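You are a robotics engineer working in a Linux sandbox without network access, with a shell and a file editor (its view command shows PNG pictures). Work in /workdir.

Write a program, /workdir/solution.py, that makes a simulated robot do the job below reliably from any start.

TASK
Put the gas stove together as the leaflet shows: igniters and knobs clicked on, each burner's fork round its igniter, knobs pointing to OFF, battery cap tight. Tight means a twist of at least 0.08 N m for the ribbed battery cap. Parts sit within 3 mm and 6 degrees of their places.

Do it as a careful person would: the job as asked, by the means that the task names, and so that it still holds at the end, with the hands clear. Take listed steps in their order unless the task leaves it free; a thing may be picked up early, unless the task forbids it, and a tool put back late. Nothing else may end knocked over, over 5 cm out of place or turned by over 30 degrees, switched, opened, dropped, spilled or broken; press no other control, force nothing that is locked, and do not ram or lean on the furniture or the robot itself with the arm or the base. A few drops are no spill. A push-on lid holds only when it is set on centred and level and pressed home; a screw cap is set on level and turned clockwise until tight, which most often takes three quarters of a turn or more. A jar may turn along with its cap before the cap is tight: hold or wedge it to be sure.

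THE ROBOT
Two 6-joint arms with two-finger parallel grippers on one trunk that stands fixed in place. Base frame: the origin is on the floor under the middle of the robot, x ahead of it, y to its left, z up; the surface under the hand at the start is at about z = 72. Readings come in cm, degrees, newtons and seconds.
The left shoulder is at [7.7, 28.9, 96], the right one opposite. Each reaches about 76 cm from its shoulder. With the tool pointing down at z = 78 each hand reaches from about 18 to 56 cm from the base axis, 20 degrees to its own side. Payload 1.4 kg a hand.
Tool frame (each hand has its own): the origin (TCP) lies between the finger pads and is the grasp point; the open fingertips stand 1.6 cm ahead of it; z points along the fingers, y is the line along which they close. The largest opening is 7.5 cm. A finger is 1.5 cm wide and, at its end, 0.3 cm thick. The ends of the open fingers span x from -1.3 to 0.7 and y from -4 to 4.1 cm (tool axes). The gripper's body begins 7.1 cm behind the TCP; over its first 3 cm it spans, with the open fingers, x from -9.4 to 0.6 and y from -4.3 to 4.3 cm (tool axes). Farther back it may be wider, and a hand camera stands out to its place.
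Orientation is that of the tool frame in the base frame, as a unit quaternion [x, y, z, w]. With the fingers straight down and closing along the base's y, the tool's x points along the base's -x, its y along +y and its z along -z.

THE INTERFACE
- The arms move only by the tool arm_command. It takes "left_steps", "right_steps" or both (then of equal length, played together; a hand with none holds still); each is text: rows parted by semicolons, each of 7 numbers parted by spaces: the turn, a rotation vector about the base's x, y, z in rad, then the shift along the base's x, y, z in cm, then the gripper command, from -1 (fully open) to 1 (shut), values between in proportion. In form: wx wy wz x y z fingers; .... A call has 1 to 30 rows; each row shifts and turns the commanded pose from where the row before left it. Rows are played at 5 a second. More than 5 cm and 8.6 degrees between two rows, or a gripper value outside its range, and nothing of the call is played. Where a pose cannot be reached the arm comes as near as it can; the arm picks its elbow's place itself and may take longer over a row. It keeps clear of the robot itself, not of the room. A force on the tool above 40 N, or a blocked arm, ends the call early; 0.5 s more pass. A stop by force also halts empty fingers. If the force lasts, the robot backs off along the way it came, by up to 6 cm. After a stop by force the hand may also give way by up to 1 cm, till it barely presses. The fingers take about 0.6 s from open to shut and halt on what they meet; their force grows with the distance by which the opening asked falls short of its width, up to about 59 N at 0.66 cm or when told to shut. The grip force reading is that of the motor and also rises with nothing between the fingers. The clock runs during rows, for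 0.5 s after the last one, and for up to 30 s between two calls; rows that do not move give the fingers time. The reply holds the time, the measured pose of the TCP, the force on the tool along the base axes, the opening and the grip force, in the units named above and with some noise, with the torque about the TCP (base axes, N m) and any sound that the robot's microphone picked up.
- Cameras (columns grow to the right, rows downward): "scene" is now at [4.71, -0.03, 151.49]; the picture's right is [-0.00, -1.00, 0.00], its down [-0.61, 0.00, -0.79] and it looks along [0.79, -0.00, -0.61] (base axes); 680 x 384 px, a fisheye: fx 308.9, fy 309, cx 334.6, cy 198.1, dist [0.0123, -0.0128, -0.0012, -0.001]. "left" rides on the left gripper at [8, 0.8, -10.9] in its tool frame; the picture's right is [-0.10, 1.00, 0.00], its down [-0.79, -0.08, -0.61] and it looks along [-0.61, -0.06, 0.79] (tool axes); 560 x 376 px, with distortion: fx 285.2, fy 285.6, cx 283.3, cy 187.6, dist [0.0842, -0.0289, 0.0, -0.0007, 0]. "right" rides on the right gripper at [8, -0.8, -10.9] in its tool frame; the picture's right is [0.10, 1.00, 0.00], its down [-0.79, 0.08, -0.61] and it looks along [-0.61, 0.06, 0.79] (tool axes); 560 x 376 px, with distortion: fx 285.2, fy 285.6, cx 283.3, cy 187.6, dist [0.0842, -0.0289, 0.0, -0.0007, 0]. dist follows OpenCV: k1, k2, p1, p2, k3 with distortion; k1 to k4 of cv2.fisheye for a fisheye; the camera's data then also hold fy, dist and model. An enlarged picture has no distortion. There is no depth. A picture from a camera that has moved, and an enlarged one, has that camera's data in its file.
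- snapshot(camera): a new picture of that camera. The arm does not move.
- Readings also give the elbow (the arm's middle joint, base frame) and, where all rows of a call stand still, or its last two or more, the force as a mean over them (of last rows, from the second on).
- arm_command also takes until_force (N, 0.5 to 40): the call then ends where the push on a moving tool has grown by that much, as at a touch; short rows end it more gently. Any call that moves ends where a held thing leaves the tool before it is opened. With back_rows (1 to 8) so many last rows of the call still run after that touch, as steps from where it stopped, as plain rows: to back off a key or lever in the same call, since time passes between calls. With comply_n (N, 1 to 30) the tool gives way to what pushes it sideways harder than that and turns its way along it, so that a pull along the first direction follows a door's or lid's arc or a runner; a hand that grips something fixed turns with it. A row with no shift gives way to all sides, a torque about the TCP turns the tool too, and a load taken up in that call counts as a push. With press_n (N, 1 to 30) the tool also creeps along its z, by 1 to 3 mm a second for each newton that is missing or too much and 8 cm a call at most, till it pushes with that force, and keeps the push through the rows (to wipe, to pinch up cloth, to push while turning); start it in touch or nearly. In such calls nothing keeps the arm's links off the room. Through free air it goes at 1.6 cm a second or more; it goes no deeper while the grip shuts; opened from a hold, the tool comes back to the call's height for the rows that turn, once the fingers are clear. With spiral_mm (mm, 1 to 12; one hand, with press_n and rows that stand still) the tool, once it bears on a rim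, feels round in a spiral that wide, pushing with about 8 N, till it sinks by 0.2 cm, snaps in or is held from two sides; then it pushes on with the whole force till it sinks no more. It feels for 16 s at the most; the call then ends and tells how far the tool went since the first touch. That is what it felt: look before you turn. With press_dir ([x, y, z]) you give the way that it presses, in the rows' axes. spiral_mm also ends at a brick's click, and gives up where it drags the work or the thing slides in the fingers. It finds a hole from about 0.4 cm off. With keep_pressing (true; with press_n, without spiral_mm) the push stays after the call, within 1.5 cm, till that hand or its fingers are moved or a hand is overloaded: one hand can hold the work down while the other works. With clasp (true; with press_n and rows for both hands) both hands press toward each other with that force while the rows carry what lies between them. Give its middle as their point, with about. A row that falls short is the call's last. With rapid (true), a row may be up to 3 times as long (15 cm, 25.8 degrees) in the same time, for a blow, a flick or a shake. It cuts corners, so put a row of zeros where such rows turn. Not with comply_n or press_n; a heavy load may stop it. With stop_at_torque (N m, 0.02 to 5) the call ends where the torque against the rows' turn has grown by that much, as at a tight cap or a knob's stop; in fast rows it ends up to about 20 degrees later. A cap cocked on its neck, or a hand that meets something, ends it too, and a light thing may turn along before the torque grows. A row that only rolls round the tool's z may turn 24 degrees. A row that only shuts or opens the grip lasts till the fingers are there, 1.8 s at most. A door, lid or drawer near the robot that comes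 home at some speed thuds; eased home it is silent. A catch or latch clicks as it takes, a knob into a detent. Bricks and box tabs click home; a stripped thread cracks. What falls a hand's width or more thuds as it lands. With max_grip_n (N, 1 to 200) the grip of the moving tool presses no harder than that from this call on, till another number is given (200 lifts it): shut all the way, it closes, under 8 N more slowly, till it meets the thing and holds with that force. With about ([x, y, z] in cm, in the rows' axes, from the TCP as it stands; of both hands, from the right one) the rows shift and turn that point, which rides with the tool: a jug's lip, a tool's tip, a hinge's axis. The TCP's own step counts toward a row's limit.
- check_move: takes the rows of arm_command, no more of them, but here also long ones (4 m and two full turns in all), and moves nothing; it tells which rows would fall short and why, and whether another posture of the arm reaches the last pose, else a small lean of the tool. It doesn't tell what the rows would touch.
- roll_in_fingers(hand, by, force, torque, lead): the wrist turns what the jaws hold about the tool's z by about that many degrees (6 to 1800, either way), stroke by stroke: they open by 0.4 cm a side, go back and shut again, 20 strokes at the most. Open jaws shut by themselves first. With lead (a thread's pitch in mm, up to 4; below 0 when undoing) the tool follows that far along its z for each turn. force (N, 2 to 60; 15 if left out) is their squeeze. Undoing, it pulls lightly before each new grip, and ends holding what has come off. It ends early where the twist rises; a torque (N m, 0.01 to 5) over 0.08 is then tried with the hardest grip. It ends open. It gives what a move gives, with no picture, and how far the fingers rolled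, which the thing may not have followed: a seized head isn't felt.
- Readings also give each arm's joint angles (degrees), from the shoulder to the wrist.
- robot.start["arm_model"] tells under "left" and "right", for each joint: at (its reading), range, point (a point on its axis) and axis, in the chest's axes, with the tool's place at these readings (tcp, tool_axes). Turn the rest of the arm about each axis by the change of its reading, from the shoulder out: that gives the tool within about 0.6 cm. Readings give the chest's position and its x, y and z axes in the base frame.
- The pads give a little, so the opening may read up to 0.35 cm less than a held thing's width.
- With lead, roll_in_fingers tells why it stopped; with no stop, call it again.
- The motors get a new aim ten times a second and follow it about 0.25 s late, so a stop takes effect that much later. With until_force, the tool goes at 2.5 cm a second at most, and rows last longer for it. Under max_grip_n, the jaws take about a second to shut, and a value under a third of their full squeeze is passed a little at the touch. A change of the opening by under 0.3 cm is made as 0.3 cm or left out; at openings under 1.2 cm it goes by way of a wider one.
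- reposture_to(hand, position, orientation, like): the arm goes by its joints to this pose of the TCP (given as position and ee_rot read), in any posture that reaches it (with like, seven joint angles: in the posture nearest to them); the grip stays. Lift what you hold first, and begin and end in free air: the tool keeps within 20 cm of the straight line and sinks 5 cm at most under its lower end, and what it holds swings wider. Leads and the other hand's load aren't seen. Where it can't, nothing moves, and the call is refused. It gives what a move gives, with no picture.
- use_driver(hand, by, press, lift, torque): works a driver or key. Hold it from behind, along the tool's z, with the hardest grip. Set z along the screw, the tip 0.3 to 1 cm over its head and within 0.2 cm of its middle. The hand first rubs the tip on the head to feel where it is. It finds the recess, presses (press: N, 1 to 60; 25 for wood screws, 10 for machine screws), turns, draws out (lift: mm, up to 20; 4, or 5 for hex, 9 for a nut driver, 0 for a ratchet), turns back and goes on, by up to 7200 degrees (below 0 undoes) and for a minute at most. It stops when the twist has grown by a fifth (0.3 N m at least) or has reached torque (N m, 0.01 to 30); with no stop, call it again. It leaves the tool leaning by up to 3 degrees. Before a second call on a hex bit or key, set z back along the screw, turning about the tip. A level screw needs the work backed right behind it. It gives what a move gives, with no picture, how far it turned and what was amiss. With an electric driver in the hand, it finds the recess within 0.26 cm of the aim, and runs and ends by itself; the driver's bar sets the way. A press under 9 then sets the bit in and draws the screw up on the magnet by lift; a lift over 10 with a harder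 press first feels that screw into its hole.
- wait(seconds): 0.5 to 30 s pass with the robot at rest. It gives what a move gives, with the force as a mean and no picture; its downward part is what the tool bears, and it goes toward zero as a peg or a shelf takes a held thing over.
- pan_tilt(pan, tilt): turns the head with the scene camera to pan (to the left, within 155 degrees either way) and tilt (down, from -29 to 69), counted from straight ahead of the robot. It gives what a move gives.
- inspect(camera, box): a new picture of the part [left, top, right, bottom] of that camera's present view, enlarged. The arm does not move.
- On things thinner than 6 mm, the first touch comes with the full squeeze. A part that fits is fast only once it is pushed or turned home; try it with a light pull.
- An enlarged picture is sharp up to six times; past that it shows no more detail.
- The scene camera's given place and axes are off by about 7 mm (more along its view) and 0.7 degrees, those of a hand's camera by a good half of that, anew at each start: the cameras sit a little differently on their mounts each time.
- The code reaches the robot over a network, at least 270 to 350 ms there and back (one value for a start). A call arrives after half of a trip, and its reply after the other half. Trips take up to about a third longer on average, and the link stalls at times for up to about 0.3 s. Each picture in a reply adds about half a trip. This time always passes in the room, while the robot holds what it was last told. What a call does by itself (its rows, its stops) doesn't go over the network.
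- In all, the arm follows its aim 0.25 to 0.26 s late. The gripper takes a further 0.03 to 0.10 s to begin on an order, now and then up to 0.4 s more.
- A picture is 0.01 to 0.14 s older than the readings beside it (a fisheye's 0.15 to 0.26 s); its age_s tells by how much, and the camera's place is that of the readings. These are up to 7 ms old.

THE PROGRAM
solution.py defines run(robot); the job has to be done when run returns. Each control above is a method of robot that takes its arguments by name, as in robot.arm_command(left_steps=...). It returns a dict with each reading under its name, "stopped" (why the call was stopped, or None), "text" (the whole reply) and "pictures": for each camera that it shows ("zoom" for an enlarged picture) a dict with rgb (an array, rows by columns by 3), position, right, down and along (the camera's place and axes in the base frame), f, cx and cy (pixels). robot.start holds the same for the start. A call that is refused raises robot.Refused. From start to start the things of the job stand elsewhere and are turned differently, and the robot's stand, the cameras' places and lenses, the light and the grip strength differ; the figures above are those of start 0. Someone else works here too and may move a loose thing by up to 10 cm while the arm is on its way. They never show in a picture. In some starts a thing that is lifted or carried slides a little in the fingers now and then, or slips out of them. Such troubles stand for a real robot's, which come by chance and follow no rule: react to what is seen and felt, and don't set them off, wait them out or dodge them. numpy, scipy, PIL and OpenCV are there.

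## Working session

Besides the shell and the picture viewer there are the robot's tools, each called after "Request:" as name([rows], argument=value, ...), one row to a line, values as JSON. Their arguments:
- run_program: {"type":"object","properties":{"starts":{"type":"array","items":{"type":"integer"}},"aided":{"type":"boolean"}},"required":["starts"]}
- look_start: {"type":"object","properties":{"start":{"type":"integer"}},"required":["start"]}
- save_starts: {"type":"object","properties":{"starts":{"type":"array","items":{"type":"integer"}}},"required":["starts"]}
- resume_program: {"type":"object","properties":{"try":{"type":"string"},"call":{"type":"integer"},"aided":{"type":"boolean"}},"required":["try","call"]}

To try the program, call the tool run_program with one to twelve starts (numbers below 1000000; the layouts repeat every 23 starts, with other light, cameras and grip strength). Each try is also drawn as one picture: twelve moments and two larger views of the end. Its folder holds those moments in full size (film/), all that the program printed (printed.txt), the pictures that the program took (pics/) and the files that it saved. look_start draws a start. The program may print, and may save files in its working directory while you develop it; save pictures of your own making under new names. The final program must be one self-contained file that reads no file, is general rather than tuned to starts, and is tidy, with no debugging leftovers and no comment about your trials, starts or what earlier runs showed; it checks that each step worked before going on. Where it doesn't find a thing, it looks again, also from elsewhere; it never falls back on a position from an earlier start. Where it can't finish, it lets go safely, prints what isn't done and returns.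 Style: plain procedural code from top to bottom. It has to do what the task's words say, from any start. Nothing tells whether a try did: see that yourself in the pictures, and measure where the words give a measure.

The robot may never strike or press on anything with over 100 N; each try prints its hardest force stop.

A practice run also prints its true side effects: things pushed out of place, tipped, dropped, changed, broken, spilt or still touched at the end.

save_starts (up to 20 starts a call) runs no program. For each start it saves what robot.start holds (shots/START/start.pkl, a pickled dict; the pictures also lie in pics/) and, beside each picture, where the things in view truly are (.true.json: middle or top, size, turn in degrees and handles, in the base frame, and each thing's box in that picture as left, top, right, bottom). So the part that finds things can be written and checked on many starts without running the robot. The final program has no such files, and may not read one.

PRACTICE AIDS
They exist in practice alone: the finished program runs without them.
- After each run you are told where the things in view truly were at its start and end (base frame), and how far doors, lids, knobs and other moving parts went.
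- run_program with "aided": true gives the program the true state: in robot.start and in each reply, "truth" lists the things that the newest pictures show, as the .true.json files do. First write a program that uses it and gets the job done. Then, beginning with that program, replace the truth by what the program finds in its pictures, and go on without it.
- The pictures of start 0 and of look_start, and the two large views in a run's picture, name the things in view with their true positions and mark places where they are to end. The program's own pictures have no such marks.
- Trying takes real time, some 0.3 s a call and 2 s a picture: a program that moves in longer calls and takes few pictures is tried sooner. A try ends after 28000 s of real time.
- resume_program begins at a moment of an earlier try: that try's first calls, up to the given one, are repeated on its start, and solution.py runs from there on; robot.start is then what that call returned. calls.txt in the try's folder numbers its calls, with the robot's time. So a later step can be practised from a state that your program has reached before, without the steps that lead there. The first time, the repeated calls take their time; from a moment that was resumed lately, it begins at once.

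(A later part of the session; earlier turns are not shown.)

Request:
run_program(starts=[10,148])

```text
start 10: the program ran to its end; ended at 657 s after 315 calls; force stops 1, the hardest at 40 N; side effects: none; picture: runs/044_start10/film.png
truly, at the start (base frame, cm): cream gas stove middle [41.3, 38.2, 75.9], turned -94.0 degrees; brass mixer tube middle [20.7, 51.5, 74.6], turned -88.0 degrees; drip ring middle [24.4, 82.8, 72.9], turned -93.0 degrees; large burner head middle [43.9, 70.5, 73.4], turned -92.0 degrees; large flame ring middle [33.5, 66.8, 72.6], turned -88.0 degrees; large burner cap middle [24.3, 67.8, 72.7], turned -62.0 degrees; black pan support middle [46.4, 86.4, 74.4], turned -100.0 degrees; chrome knob bezel middle [21.2, 59.2, 72.4], turned -111.0 degrees; brass mixer tube middle [21.3, 31.5, 74.6], turned -88.0 degrees; drip ring middle [25.3, -8.4, 72.9], turned -99.0 degrees; small burner head middle [43.9, 9.8, 73.4], turned -80.0 degrees; small flame ring middle [29.5, 10.1, 72.6], turned -104.0 degrees; small burner cap middle [21.8, 13.6, 72.7], turned -108.0 degrees; black pan support middle [46.2, -3.8, 74.4], turned -96.0 degrees; chrome knob bezel middle [20.3, 24.0, 72.4], turned -83.0 degrees; green igniter battery middle [21.0, 41.5, 75.1], turned -88.0 degrees
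truly, at the end (base frame, cm): cream gas stove middle [41.3, 38.2, 75.9], turned -94.0 degrees; large burner head middle [43.9, 70.5, 73.4], turned -92.0 degrees; large flame ring middle [33.5, 66.8, 72.6], turned -88.0 degrees; large burner cap middle [24.3, 67.8, 72.7], turned -62.0 degrees; black pan support middle [46.4, 86.4, 74.4], turned -100.0 degrees; chrome knob bezel middle [33.8, 49.9, 78.6], turned -148.0 degrees; brass mixer tube middle [44.1, 29.1, 77.2], turned -85.0 degrees; drip ring middle [25.3, -8.4, 72.9], turned -99.0 degrees; small burner head middle [43.9, 9.8, 73.4], turned -80.0 degrees; small flame ring middle [29.5, 10.1, 72.6], turned -104.0 degrees; small burner cap middle [21.8, 13.6, 72.7], turned -108.0 degrees; black pan support middle [46.2, -3.8, 74.4], turned -96.0 degrees; chrome knob bezel middle [20.3, 24.0, 72.4], turned -83.0 degrees; green igniter battery middle [33.0, 39.9, 77.7], turned -135.0 degrees; black stove knob middle [56.6, 65.0, 73.3], turned -99.0 degrees; white igniter middle [40.9, 29.3, 78.2], turned -69.0 degrees
47 ==  0 igniter -1 t 159
77 ==  1 igniter 1 t 229
100 ==  2 mixer tube -1 t 287
123 ==  3 mixer tube 1 t 334
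146 ==  14 battery 0 t 386
Setback: the fingers do not get round the battery
155 SETBACK the fingers do not get round the battery
161 ASTRAY [-0.18,-2.16,-2.38,4.78,-0.15,-0.22]
Setback: the fingers do not get round the battery
172 SETBACK the fingers do not get round the battery
200 ==  12 bezel -1 t 494
Setback: stopped in row 4 (left hand): the force on the tool passed its limit at 40 N (the readings are from after the stop); the commanded pose is now the measured one
207 SETBACK stopped in row 4 (left hand): the force on the tool passed its limit at 40 N (the readings are from after the stop); the commanded pose is now the measured one
234 ==  13 bezel 1 t 559
Setback: the bezel is out of reach
234 SETBACK the bezel is out of reach
Setback: the bezel is out of reach
250 SETBACK the bezel is out of reach
Setback: the bezel is out of reach
266 SETBACK the bezel is out of reach
Setback: the bezel is out of reach
282 SETBACK the bezel is out of reach
Setback: the bezel is out of reach
298 SETBACK the bezel is out of reach
Setback: the bezel is out of reach
314 SETBACK the bezel is out of reach
314 == FAILED bezel 1
315 ==  end t 787
Not done: the bezel on the right
Not done: the knob on the left
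Not done: the knob on the right
Not done: the battery cap in the middle
Not done: the pan support on the left
Not done: the pan support on the right

start 148: the program ran to its end; ended at 659 s after 388 calls; force stops 0; side effects: none; picture: runs/044_start148/film.png
truly, at the start (base frame, cm): cream gas stove middle [41.3, 38.2, 75.9], turned -94.0 degrees; brass mixer tube middle [20.7, 51.5, 74.6], turned -88.0 degrees; drip ring middle [24.4, 82.8, 72.9], turned -93.0 degrees; large burner head middle [43.9, 70.5, 73.4], turned -92.0 degrees; large flame ring middle [33.5, 66.8, 72.6], turned -88.0 degrees; large burner cap middle [24.3, 67.8, 72.7], turned -62.0 degrees; black pan support middle [46.4, 86.4, 74.4], turned -100.0 degrees; chrome knob bezel middle [21.2, 59.2, 72.4], turned -111.0 degrees; brass mixer tube middle [21.3, 31.5, 74.6], turned -88.0 degrees; drip ring middle [25.3, -8.4, 72.9], turned -99.0 degrees; small burner head middle [43.9, 9.8, 73.4], turned -80.0 degrees; small flame ring middle [29.5, 10.1, 72.6], turned -104.0 degrees; small burner cap middle [21.8, 13.6, 72.7], turned -108.0 degrees; black pan support middle [46.2, -3.8, 74.4], turned -96.0 degrees; chrome knob bezel middle [20.3, 24.0, 72.4], turned -83.0 degrees; green igniter battery middle [21.0, 41.5, 75.1], turned -88.0 degrees
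truly, at the end (base frame, cm): cream gas stove middle [41.3, 38.2, 75.9], turned -94.0 degrees; drip ring middle [24.4, 82.8, 72.9], turned -93.0 degrees; large burner head middle [43.9, 70.5, 73.4], turned -92.0 degrees; large flame ring middle [33.5, 66.8, 72.6], turned -88.0 degrees; large burner cap middle [24.3, 67.8, 72.7], turned -62.0 degrees; black pan support middle [46.4, 86.4, 74.4], turned -100.0 degrees; chrome knob bezel middle [21.2, 59.2, 72.4], turned -111.0 degrees; brass mixer tube middle [44.1, 29.1, 77.2], turned -57.0 degrees; drip ring middle [25.3, -8.4, 72.9], turned -99.0 degrees; small burner head middle [43.9, 9.8, 73.4], turned -80.0 degrees; small flame ring middle [29.5, 10.1, 72.6], turned -104.0 degrees; small burner cap middle [21.8, 13.6, 72.7], turned -108.0 degrees; black pan support middle [46.2, -3.8, 74.4], turned -96.0 degrees; chrome knob bezel middle [20.3, 24.0, 72.4], turned -83.0 degrees; green igniter battery middle [21.2, 41.4, 75.1], turned -88.0 degrees; black stove knob middle [56.6, 65.0, 73.3], turned -99.0 degrees
47 ==  0 igniter -1 t 154
72 ==  1 igniter 1 t 210
Setback: the igniter is not seen well
77 SETBACK the igniter is not seen well
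109 ==  2 mixer tube -1 t 287
131 ==  3 mixer tube 1 t 329
154 ==  14 battery 0 t 381
Setback: stopped in row 2 (left hand): the arm was blocked (arm near the robot's body); the commanded pose is now the measured one
157 SETBACK stopped in row 2 (left hand): the arm was blocked (arm near the robot's body); the commanded pose is now the measured one
Setback: the fingers do not get round the battery
178 SETBACK the fingers do not get round the battery
184 ASTRAY [-0.4,-2.7,-2.24,5.62,-0.17,-0.37]
Setback: the fingers do not get round the battery
195 SETBACK the fingers do not get round the battery
Setback: the fingers do not get round the battery
216 SETBACK the fingers do not get round the battery
222 ASTRAY [-0.09,-2.16,-2.12,5.15,0.05,-0.35]
Setback: the fingers do not get round the battery
235 SETBACK the fingers do not get round the battery
241 ASTRAY [0.03,-3.38,-2.24,6.01,0.27,-0.18]
Setback: the fingers do not get round the battery
252 SETBACK the fingers do not get round the battery
Setback: the fingers do not get round the battery
273 SETBACK the fingers do not get round the battery
279 ASTRAY [-0.32,-3.19,-2.33,5.98,-0.05,-0.14]
Setback: the fingers do not get round the battery
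292 SETBACK the fingers do not get round the battery
298 ASTRAY [-0.1,-2.68,-2.36,5.19,0.06,-0.02]
Setback: the fingers do not get round the battery
313 SETBACK the fingers do not get round the battery
319 ASTRAY [0.04,-2.79,-1.99,4.92,0.06,0.]
Setback: the battery stands farther off than it seemed to
325 SETBACK the battery stands farther off than it seemed to
331 ASTRAY [0.54,-5.54,-0.51,5.53,1.43,0.95]
Setback: the fingers do not get round the battery
342 SETBACK the fingers do not get round the battery
Setback: the fingers do not get round the battery
363 SETBACK the fingers do not get round the battery
369 ASTRAY [-0.15,-3.05,-2.24,5.78,0.24,-0.19]
Setback: the fingers do not get round the battery
382 SETBACK the fingers do not get round the battery
387 == FAILED battery 0
388 ==  end t 720
Not done: the battery in the middle
Not done: the bezel on the left
Not done: the bezel on the right
Not done: the knob on the left
Not done: the knob on the right
Not done: the battery cap in the middle
Not done: the pan support on the left
Not done: the pan support on the right
```

```bash
cd /workdir; dev/log.sh 44_start10 146 252 1; cat src/h_plan.py
```

```text
146 seated mixer tube 0.84 [-1.09,0.41,0.26,-0.02,-0.01,0.01]
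146    truth 
146 ==  14 battery 0 t 386
148 thing battery 0.85 [0.45,0.21,-0.,-0.13,0.09,-0.03] 0.53
150 thing battery 0.90 [0.34,-0.09,-0.,-0.,0.04,-0.01] 0.52
155 down [-11.22,10.88,-0.46,-1.97,-1.94,9.97] [-0.5,-0.7,0.5]
155 SETBACK the fingers do not get round the battery
161 ASTRAY [-0.18,-2.16,-2.38,4.78,-0.15,-0.22]
165 thing battery 0.94 [0.41,0.04,-0.,0.03,0.04,-0.02] 0.50
167 thing battery 0.92 [0.3,-0.09,-0.,0.,0.01,-0.] 0.50
172 down [-14.01,12.98,-0.06,-2.49,-2.19,10.6] [-0.6,-0.9,0.6]
172 SETBACK the fingers do not get round the battery
179 thing battery 0.92 [-0.08,-0.3,-0.,0.05,-0.08,-0.01] 0.49
181 thing battery 0.95 [-0.01,-0.26,-0.,0.12,-0.04,0.02] 0.51
183 down [-0.24,0.02,0.07,-0.16,-0.02,-0.06] [-2.3,-1.6,2.3]
185 gripped 1.30 [-0.08,-0.23,0.06,-0.08,-0.12,-0.07] gap -0.04
187 held 0.87 [0.2,2.03,0.02,0.05,-0.01,-0.02]
187 rake inf None None
189 held 0.85 [-0.05,0.21,-0.01,-0.,0.,0.01]
190 stove 0.93 [0.03,0.36,-0.08,-0.09,0.08,-0.02]
192    aimed off [0.73,-0.04,4.98] turn [-0.19,-2.21,0.06] F [-0.,0.,-1.] w 1.30 
194 stove 0.92 [-0.18,0.63,0.21,-0.22,0.08,-0.01]
194    entered off [-0.01,-0.03,2.81] turn [0.08,0.95,-0.21] F [-2.,-1.,1.] w 1.30 
195    lowered off [0.11,0.02,0.67] turn [0.12,0.89,-0.17] F [0.,1.,5.] w 1.30 
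199 stove 0.96 [-0.08,0.41,0.17,-0.15,0.08,0.09]
200 seated battery 0.62 [3.11,1.38,-0.07,-0.07,0.17,0.2]
200    truth 
200 ==  12 bezel -1 t 494
200 plan bezel False 1.54 left 0.00
202 thing bezel 0.91 [-0.1,0.1,0.,-0.06,-0.12,0.07] 0.06
204 thing bezel 0.90 [-0.09,0.04,0.,0.05,-0.05,0.04] 0.10
207 STOP stopped in row 4 (left hand): the force on the tool passed its limit at 40 N
207 SETBACK stopped in row 4 (left hand): the force on the tool passed its limit at 40 N
212 plan bezel False 1.51 left 0.00
214 thing bezel 0.90 [0.21,0.09,-0.,-0.18,0.09,0.03] 0.13
216 thing bezel 0.89 [-0.12,0.08,0.,-0.07,0.02,0.] 0.13
218 down [0.06,0.33,0.2,0.09,-0.02,-0.] [-1.,-2.3,5.4]
220 gripped 4.50 [-0.25,-0.06,0.31,-0.01,0.19,-0.] gap -0.03
223 held 0.85 [0.13,0.38,-0.,0.06,0.01,0.]
224 stove 0.97 [-0.12,0.12,-0.02,-0.03,0.03,-0.03]
227    aimed off [0.49,-0.03,1.67] turn [-0.22,-1.69,0.13] F [0.,0.,-0.] w 4.50 
229 stove 0.95 [-0.18,0.18,0.15,-0.08,0.07,-0.07]
229    entered off [-0.14,-0.02,0.18] turn [0.11,0.49,-0.16] F [-2.,-0.,5.] w 4.50 
233 stove 0.95 [-0.22,0.11,-0.,-0.06,0.,0.1]
234 seated bezel 0.84 [-0.33,-0.09,0.,0.05,-0.03,0.06]
234    truth 
234 ==  13 bezel 1 t 559
234 SETBACK the bezel is out of reach
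240 scene 0.96 [0.46,-0.67,0.,0.,-0.,1.61]
240 lost ['bezel'] 0
242 lost ['bezel'] 0
244 lost ['bezel'] 0
246 lost ['bezel'] 0
248 lost ['bezel'] 0
250 lost [] 0
250 SETBACK the bezel is out of reach
# ---------------------------------------------------------------- choosing grasps

PAD, NIBS = np.array([-.1, 0, 1.05]), np.array([(.6, 0, 1.6), (-.86, 0, 1.5)])
TILTS = [*range(0, 46, 5), 48, 51, 54, 56, 58, 60, -6, -12, -17, -23, -30]
EASY, BLOCKED, STROKE = 80, 200, 6.
GRIPPER = np.array([*product((-9.4, -6, -2.7, .6), (-4.3, 0, 4.3), (-7.1, -10)), *product((-7.4, -1.4), (-3, 3), (-13, -16, -19))])


def grasp(kind, part, yaw, tilt, side=1):
    """The tool's pose in a part's frame. A drip ring is pinched across its sloping flange, from one side."""
    R = tool_rotation(yaw, tilt)
    if kind == 'drip ring':
        R = turn(UP * yaw) @ turn((-52 * side, 0, 0)) @ tool_rotation(0, 0)
        return frame(turn(UP * yaw) @ (0, 6.5 * side, 1.34) - R @ PAD, R)
    back = 3.4 if kind == 'pan support' else 0
    return frame((*(turn(UP * yaw) @ (-back, 0, 0) - R @ PAD)[:2], part['tip'] - (NIBS @ R[2]).min()), R)


def backed(kind, T, distance):
    """A pose of the tool, drawn back the way it comes to a part of this kind."""
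    return T @ frame(-UP * distance) if kind == 'drip ring' else raised(T, distance)


def hovering(kind, part, T):
    return backed(kind, T, SHAPES[kind]['height'] - part['tip'] + 2.2)


def grasp_yaws(kind, part, radial):
    """The directions, in a part's frame, from which it can be taken by an arm that comes from the radial one."""
    if kind == 'drip ring':
        return np.arange(0, 360, 10)
    fixed = {'knob': (90, 270), 'pan support': (45, 135, 225, 315)} if part['tip'] else {}
    return [yaw for yaw in fixed.get(kind, radial + np.arange(-60, 61, 10))
            if abs(wrap(yaw - radial)) < 110 and not (kind.endswith('head') and abs(wrap(yaw, 180)) < 40)]


def axis_yaw(T):
    """The direction in which a fallen part's top points."""
    return np.degrees(np.arctan2(T[1, 2], T[0, 2]))


def obstacles(job, skip=None):
    """What the gripper must keep clear of, as boxes with round corners: pose, half sizes, radius, height."""
    stove = job['stove']
    found = [(stove, (20, 12.6), .4, TOP), (stove @ frame((22, 6.5, 0)), (1.2, 0), .5, 3.5)]
    found += [(stove @ frame((x, PANEL_Y, 0)), (0, 0), 1., TOP + 1.9) for x in (-BURNER_X, 0, BURNER_X)]
    placed = [(kind, stove @ seat) for kind, seat in job['seated']]
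    for kind, T in placed + [(thing['kind'], thing['pose']) for thing in job['things'] if thing is not skip]:
        r, h = SHAPES[kind]['radius'], SHAPES[kind]['height']
        if fallen(T):
            found.append((upright(apply(T, UP * h / 2) - UP * r, axis_yaw(T)), (length(T[:2, 2]) * h / 2, 0), r, 2 * r))
        else:
            found.append((T, (12.5, 2), 0, h) if kind == 'rack' else (T, (0, 0), r, h))
    return found


def clearance(boxes, points):
    """For each point, its distance from the nearest box; below zero within one."""
    gaps = [np.full(len(points), 99.)]
    for T, half, radius, height in boxes:
        local = apply(inverse(T), points)
        out, above = np.abs(local[:, :2]) - half, local[:, 2] - height
        beside = length(np.maximum(out, 0)) + np.minimum(out.max(1), 0) - radius
        gaps.append(np.hypot(np.maximum(beside, 0), np.maximum(above, 0)) + np.minimum(np.maximum(beside, above), 0))
    return np.min(gaps, 0)


@lru_cache
def finger_points(opening, tips):
    """Points all over the outer faces of the fingers."""
    corners = np.array([(-.86, .32, 1.5), (.48, .32, 1.58), (.48, .8, -1.1), (-4.4, 1.9, -2.5), (.48, 1.65, -3),
                        (-9.4, 2.5, -6.8), (.6, 2.5, -8)])[0 if tips else 2:] + (0, opening / 2, 0)
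    points = np.vstack([np.linspace(a, b, 6) for k, a in enumerate(corners) for b in corners[k + 1:k + 5]])
    return np.vstack([points, points * (1, -1, 1)])


def posture_cost(arm, T, fingers, ground, boxes, margin):
    """How awkward a pose of the tool is: the wrist's swing, an arm with less than the margin to spare,
    nearness to things other than the ground, and the robot's platform in the camera's line of sight."""
    q, spare = angles_for(arm, T)
    if spare < margin - 1.2 or not feasible(arm, q):
        return np.inf
    camera = apply(T, [arm['mount'][:3, 3], arm['mount'][:3, 3] + (-1, 0, -2.5)])
    higher = [box for box in boxes if box[0][2, 3] + box[3] > ground + .1]
    gap = min(clearance(boxes, camera).min() - 1.9, camera[:, 2].min() - TABLE - 1.3, clearance(higher, apply(T, fingers)).min(),
              apply(T, fingers[fingers[:, 2] < -4])[:, 2].min() - ground)
    strain = abs(q[4] - 90) / 2 + abs(q[5]) / 12 + 30 * max(margin - spare, 0) + max(q[2] - 140, 0) + max(abs(q[3]) - 62, 0)
    sight = length(np.maximum(np.abs(apply(T, np.linspace(arm['mount'][:3, 3], (0, 0, 5), 12))) - PLATFORM, 0)).min()
    return strain + 25 * max(1 - gap, 0) ** 2 + BLOCKED * (gap < .15) + 20 * max(2.5 - sight, 0)


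def end_yaws(kind, free, yaw, radial):
    """The turns about its axis that a part may have at its goal. The fingers must miss the sockets round a well."""
    if kind == 'drip ring':
        return [quarter + aside - yaw for quarter in range(0, 360, 90) for aside in (-20, -10, 0, 10, 20)]
    return radial - yaw + np.arange(-60, 61, 10) if free else np.arange(0, 360, SHAPES[kind]['period'])


def picks(arm, thing, part, boxes, tilt, side=1):
    """The grips on a thing at this tilt, cheapest first: the cost, the yaw and the tool's pose in the thing's frame."""
    kind, pose = thing['kind'], thing['pose']
    fingers, found = finger_points(min(part['width'] + part['play'], 7.5), True), []
    for yaw in grasp_yaws(kind, part, heading(arm, pose[:3, 3]) - yaw_of(pose)):
        G = grasp(kind, part, yaw, tilt, side)
        folded = not feasible(arm, backward(arm['side'], hovering(kind, part, pose @ G))[0])
        found.append((abs(tilt) + posture_cost(arm, pose @ G, fingers, pose[2, 3], boxes, 2) + 40 * folded, yaw, G))
    return sorted(found, key=lambda pick: pick[0])


def plan_move(job, thing, part, goals, wish=None):
    """The cheapest way to take a thing to one of the goals, with its last pose in the stove's frame.
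    With a wish, the goals are only places on the way, where the thing is to come as near to that pose as it can."""
    kind, period = thing['kind'], SHAPES[thing['kind']]['period']
    best, boxes, fetch = dict(cost=np.inf), obstacles(job, thing), wish is not None
    shut = finger_points(part['width'] + 1, fetch)
    ways = [(0, 1), (0, -1)] if kind == 'drip ring' else [(tilt, 1) for tilt in TILTS if tilt <= part['steep']]
    for tilt, side in ways:
        for arm in ready_arms(job) if abs(tilt) < best['cost'] else ():
            for cost, yaw, G in picks(arm, thing, part, boxes, tilt, side)[:None if period else 1]:
                ends = [goal @ upright((0, 0, 0), extra) for goal in goals if cost < best['cost']
                        for extra in end_yaws(kind, fetch or not period, yaw, heading(arm, goal[:3, 3]) - yaw_of(goal))]
                for end in ends:
                    total = cost + (shortfall(end, wish, period) if fetch else 0)
                    if total < best['cost']:
                        total += posture_cost(arm, raised(end @ G, part['stop']), shut, end[2, 3], boxes,
                                              4 if kind == 'battery cap' and not fetch else 2.2)
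                    if total < best['cost']:
                        best = dict(cost=total, thing=thing, part=part, arm=arm, grasp=G, fetch=fetch,
                                    end=inverse(job['stove']) @ end)
    return best


def shortfall(T, wish, period):
    return length(T[:3, 3] - wish[:3, 3]) / 2 + (abs(wrap(yaw_of(T) - yaw_of(wish), period)) * .7 if period else 0)


def free_places(job, thing, near, shun=None):
    """Some places to stand a thing on: on the stove's panel, and on the table within the outline of the first layout."""
    shape, boxes = SHAPES[thing['kind']], obstacles(job, thing)
    radius = max(shape['radius'], shape['height'] / 2 * fallen(thing['pose']))
    grid = table_grid(job['stove'][:3, 3], 60, 2.)
    grid = grid[clearance(boxes, grid) > radius + (4 if radius < 4 else 1.5)]
    grid = grid[[depth_within(job, point) > radius for point in grid]]
    grid = grid[length(grid - shun) > radius + 18] if shun is not None else grid
    places = []
    for point in grid[np.argsort(length(grid - near))]:
        if len(places) < 4 and all(length(point - place) > 6 for place in places):
            places.append(point)
    panel = apply(job['stove'], [(x, -9.5, TOP) for x in (-16.3, -4.7, 4.7, 16.3)])
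    places += list(panel[clearance(boxes[1:], panel) > radius + .8]) if radius < 3 and shun is None else []
    return [upright(place) for place in places]


def too_far(job, thing, margin):
    """Whether no grip on a small thing leaves the arm that much to spare, even with no loose thing in the way."""
    small = SHAPES[thing['kind']]['radius'] < 3 and thing['kind'] in FETCHING
    if not small or fallen(thing['pose']) or remoteness(job, thing['pose'][:3, 3]) < 64:
        return False
    part, boxes = FETCHING[thing['kind']], obstacles(dict(job, things=[]))
    return not any(cost < BLOCKED and can_reach(arm, thing['pose'] @ G, margin) for tilt in TILTS if tilt >= 30
                   for arm in ready_arms(job) for cost, _, G in picks(arm, thing, part, boxes, tilt))


def remoteness(job, point):
    """How far a place is from the nearer shoulder; one behind the stove counts as farther."""
    x, y, _ = apply(inverse(job['stove']), point)
    return length(np.abs(point[:2]) - (6, 30)) + 1.5 * max(26 - abs(x), 0) * (y > 12)


def drag_way(job, thing, arm, boxes, slope, swing, aside, roll):
    """A way to pull a thing nearer with a sloping hook laid over its top: the rod that the hand holds, or else a finger.
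    The hand is swung from its arm's heading and rolled onto its side; the pull goes aside from the hand's line."""
    shape, T = SHAPES[thing['kind']], thing['pose']
    hook, radius, beyond, opening = frame((-.2, 0, 1.55)), .4, .6, 0
    if arm['held']:
        rod = arm['held']['in_hand']
        hook, radius, beyond, opening = frame(rod[:3, 3], turn((0, np.degrees(np.arcsin(-rod[0, 2])), 0))), .7, 1.3, 1.4
    ground = lowest(thing['kind'], T)
    top = np.r_[apply(T, UP * shape['height'] / 2)[:2], ground + shape['height']]
    ahead = heading(arm, top) + swing
    pull, R = turn(UP * (ahead + aside)) @ (-1, 0, 0), tool_rotation(ahead, 90 - slope) @ turn(UP * roll)
    normal = pull - UP * np.cos(np.radians(aside)) / np.tan(np.radians(slope))
    normal /= length(normal)
    touch = top + pull * ((apply(T, shape['points']) - top) @ normal).min() / (pull @ normal)
    tip = touch - normal * (radius + .15) - pull * abs(aside) / 160 + R[:, 2] * beyond
    start = frame(tip, R) @ inverse(hook)
    spare, gain = backward(arm['side'], start)[1], remoteness(job, top) - remoteness(job, top + pull * STROKE)
    if spare < -.5 or gain < 2:
        return dict(cost=np.inf)
    end = frame(pull * STROKE + UP * (ground + radius + .9 - tip[2])) @ start
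    track, hand = top - UP * shape['height'] + np.outer((.3, .65, 1), pull * STROKE), np.vstack([finger_points(opening, True), GRIPPER])
    room = clearance(boxes, track).min() - shape['radius']
    sight = np.linspace(top - UP * shape['height'] / 2, apply(start, arm['mount'][:3, 3]), 12)
    cost = 90 - 1.5 * slope + abs(aside) / 3 - 5 * gain + abs(abs(roll) - 90) * (not arm['held']) + 12 * max(3 - spare, 0)
    cost += 15 * max(2.5 - room, 0) + BLOCKED * (room < .3) + 8 * max(4.5 + shape['radius'] - clearance(boxes[:2], track[-1:])[0], 0)
    cost += 40 * max(1 - clearance(boxes[:1], sight).min(), 0)
    for pose in (start, end):
        cost += posture_cost(arm, pose, hand, TABLE, boxes, 1.5) + 12 * max(2 - clearance(boxes[:1], apply(pose, hand)).min(), 0)
    return dict(cost=cost, thing=thing, arm=arm, hook=hook, pull=pull * STROKE, grasp=inverse(T) @ start, low=radius + .9,
                dev=np.round((slope, swing, aside, roll, room, angles_for(arm, start)[1]), 1),  # dev
                part=handling(0, shape['height'] - .8, play=0), fetch=True)


def plan_drag(job, thing, arm):
    """The easiest such way, drawn at random and narrowed in rounds. A hand on its side reaches farther than for a grip."""
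    random, boxes, low, high = np.random.default_rng(0), obstacles(job, thing), np.array([30, -32, -72, -48]), (50, 32, 72, 48)
    way = lambda x: drag_way(job, thing, arm, boxes, *x[:3], x[3] + np.copysign(60, x[3]))
    tries = random.uniform(low, high, (2500, 4))
    for scale in (.08, .05, .03, 0):
        best = np.array(sorted(tries, key=lambda x: way(x)['cost'])[:20])
        tries = np.vstack([best, np.clip(np.repeat(best, 12, 0) + random.normal(size=(240, 4)) * scale * (high - low), low, high)])
    return way(best[0])


def plan_fetch(job, thing, goal):
    return plan_move(job, thing, FETCHING[thing['kind']], free_places(job, thing, goal[:3, 3]), goal)


def cramped(job, thing):
    """Whether a thing is a bezel that lies so near the stove, the rack or the robot that no grip gets at it."""
    boxes = obstacles(dict(job, things=candidates(job, 'rack')))
    return thing['kind'] == 'bezel' and not any(picks(arm, thing, HANDLING['bezel'], boxes, tilt)[0][0] < BLOCKED
                                                for tilt in TILTS for arm in ready_arms(job))


def plan_slide(job, thing, arm):
    """The easiest way to slide a cramped bezel into the open, with the held rod set into its hole."""
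    boxes, hook, place = obstacles(job, thing), arm['held']['in_hand'], thing['pose'][:3, 3]
    hand, best = np.vstack([finger_points(1.4, True), GRIPPER]), dict(cost=np.inf)
    awkward = lambda T: posture_cost(arm, T, hand, TABLE, boxes, 1.5) + 50 * (not can_reach(arm, frame((-.5, 0, -.5)) @ T, 0))
    starts = [frame((*place[:2], TABLE + .25), turn((0, lean, 0)) @ turn(UP * yaw)) @ inverse(hook)
              for lean in (0, 6, 10, 13, 16) for yaw in range(0, 360, 10)]
    starts = sorted(starts, key=awkward)[:12]
    for pull in [turn(UP * yaw) @ (far, 0, 0) for far in (7, 10, 13) for yaw in range(0, 360, 10)]:
        room = clearance(boxes, place + np.outer(np.linspace(.2, 1, 9), pull)).min() - SHAPES['bezel']['radius']
        if room > .5 and depth_within(job, place + pull) > 1 and not cramped(job, dict(thing, pose=frame(.75 * pull) @ thing['pose'])):
            for start in starts:
                cost = length(pull) - 5 * min(room, 2) + np.mean([awkward(frame(share * pull) @ start) for share in (0, .3, .6, 1)])
                if cost < best['cost']:
                    best = dict(cost=cost, thing=thing, arm=arm, pull=pull, grasp=inverse(thing['pose']) @ start, part=handling(0, 0))
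    return best


def awkward_things(job, arm):
    """The things on this arm's side that must be pulled somewhere else before they can be gripped."""
    return [thing for thing in job['things']
            if thing['pose'][1, 3] * arm['side'] > 0 and (too_far(job, thing, 2.5) or cramped(job, thing))]


def plan_raking(job, battery, goal):
    """A way to take the battery for an arm that has awkward things to pull with it. The battery then goes to its goal,
    or else to a free place, as it must if the other arm needs it too."""
    job = dict(job, arms={arm['name']: arm for arm in ready_arms(job) if arm['rakes'] and awkward_things(job, arm)})
    plan = plan_move(job, battery, HANDLING['battery'], [goal])
    if len(job['arms']) > 1 or plan['cost'] > EASY:
        plan = plan_move(job, battery, HANDLING['battery'], free_places(job, battery, goal[:3, 3]), goal)
    return dict(plan, rake=True)


def fallen_picks(job, kind, T, boxes, tilts, steep=180):
    """The grips on a fallen part, by its sides or its ends, that leave the tool at most so steep once the part stands.
    Cheapest first: the cost, the arm, the handling and the tool's pose in the part's frame."""
    height, part, ground, found = SHAPES[kind]['height'], HANDLING[kind], lowest(kind, T), []
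    for arm, tilt, yaw in product(ready_arms(job), tilts, range(0, 360, 30)):
        R = tool_rotation(axis_yaw(T) + yaw, tilt)
        sides, ends = abs(R[:, 1] @ T[:3, 2]) < .1, abs(R[:, 1] @ T[:3, 2]) > .98
        if (sides or ends) and lean_of(inverse(T) @ frame(R=R)) > 178 - steep:
            hand = frame(apply(T, UP * (height / 2 if ends else min(part['tip'] + 1.4, height - .9))) - R @ PAD, R)
            hand = raised(hand, max(ground - apply(hand, NIBS)[:, 2].min(), 0))
            grip = dict(part, width=height if ends else part['width'], play=1.8)
            cost = posture_cost(arm, hand, finger_points(grip['width'] + grip['play'], True), ground + .3, boxes, 2)
            folded = not feasible(arm, backward(arm['side'], hovering(kind, part, hand))[0])
            found.append((cost + abs(tilt) / 4 + 25 * ends + 40 * folded, arm, grip, inverse(T) @ hand))
    return sorted(found, key=lambda pick: pick[0])


def best_end(kind, pick, goals, boxes):
    """Of the goals (each a cost, a pose and the tool's greatest tilt), the cheapest for this grip: cost, goal, exact pose."""
    _, arm, part, G = pick
    fingers, best = finger_points(part['width'] + 1, False), (np.inf, None, None)
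    for extra, goal, steep in goals:
        radial = heading(arm, goal[:3, 3]) - yaw_of(goal) - yaw_of(G @ upright((0, 0, 0), 90))
        for yaw in [-axis_yaw(G)] if fallen(goal) else radial + np.arange(15, 166, 15):
            end = goal @ upright((0, 0, 0), yaw)
            if extra < best[0] and lean_of(G) > 178 - steep:
                cost = extra + posture_cost(arm, end @ G, fingers, lowest(kind, end), boxes, 2.2)
                best = min(best, (cost, goal, end), key=lambda item: item[0])
    return best


def plan_righting(job, thing, goal):
    """The cheapest way to stand a fallen part up on a free place, or in its seat if it cannot stand by itself;
    or else to lay it down so that this can be done from there."""
    kind, boxes, best = thing['kind'], obstacles(job, thing), dict(cost=np.inf)
    places = free_places(job, thing, goal[:3, 3]) + free_places(job, thing, thing['pose'][:3, 3])[:4]
    stands = [(0, place, 60) for place in places] if 0 in TOPPLING[kind] else [(0, goal, 55)]
    lays, endings, roomy = [], {}, [(T, half, radius + 1, height) for T, half, radius, height in boxes]
    for lay in [place @ resting(kind, 90, yaw) for place in places for yaw in range(0, 360, 30)]:
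        costs = [np.inf]
        for pick in fallen_picks(job, kind, lay, roomy, (-40, -35, 55), 60):
            way = pick[1]['name'], round(lean_of(pick[3]))
            endings[way] = endings[way] if way in endings else best_end(kind, pick, stands, boxes)[0]
            costs.append(pick[0] + endings[way])
        lays.append((60 + min(costs) / 2 + 8 * (lay[2, 3] - TABLE), lay, 180))
    goals = stands + sorted(lays, key=lambda lay: lay[0])
    for pick in fallen_picks(job, kind, thing['pose'], boxes, range(-40, 61, 5)):
        cost, place, end = best_end(kind, pick, [goal for goal in goals if pick[0] + goal[0] < best['cost']], boxes)
        if pick[0] + cost < best['cost']:
            best = dict(cost=pick[0] + cost, thing=thing, part=pick[2], arm=pick[1], grasp=pick[3], fetch=place is not goal,
                        end=inverse(job['stove']) @ end)
    return best


def candidates(job, kind):
    return [thing for thing in job['things'] if thing['kind'] == kind]


def next_move(job, kind, goal, detours):
    """Take the nearest such part to the goal if that is easy, or if there have been enough detours;
    else bring it nearer or turn it; else clear away what hinders both."""
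    if not candidates(job, kind):
        raise Setback(f'no {kind} is to be seen')
    thing = min(candidates(job, kind), key=lambda thing: length(thing['pose'][:3, 3] - goal[:3, 3]))
    if kind == 'battery' and not fallen(thing['pose']):
        plan = plan_raking(job, thing, goal)
        if plan['cost'] < BLOCKED:
            return plan
    down = fallen(thing['pose'])
    far = remoteness(job, thing['pose'][:3, 3]) > 60 if down else too_far(job, thing, 1.7)
    good = np.inf if detours > 3 and not down else BLOCKED if detours > 1 or down else EASY

    def options(job):
        direct = plan_righting(job, thing, goal) if down else plan_move(job, thing, HANDLING[kind], [goal])
        if direct['cost'] < good or kind not in FETCHING:
            return direct
        plans = [plan_drag(job, thing, arm) for arm in ready_arms(job) if far] + ([] if down else [plan_fetch(job, thing, goal)])
        return next((plan for plan in plans if plan['cost'] < BLOCKED), direct)

    plan = options(job)
    for other in sorted(job['things'], key=lambda other: length(other['pose'][:3, 3] - thing['pose'][:3, 3]))[1:5]:
        if plan['cost'] >= BLOCKED and other['kind'] in FETCHING and detours < 4:
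            if options(dict(job, things=[kept for kept in job['things'] if kept is not other]))['cost'] < BLOCKED:
                wish = upright(other['pose'][:3, 3], yaw_of(job['stove']))
                places = free_places(job, other, wish[:3, 3], thing['pose'][:3, 3])
                plan = min(plan, plan_move(job, other, FETCHING[other['kind']], places, wish), key=lambda plan: plan['cost'])
    if plan['cost'] > 2 * BLOCKED:
        lose(job, thing)
        raise Setback(f"the {thing['kind']} is out of reach")
    note('plan', plan['thing']['kind'], plan['fetch'], plan['cost'], plan['arm']['name'], 180 - lean_of(plan['grasp']))  # dev
    return plan
```

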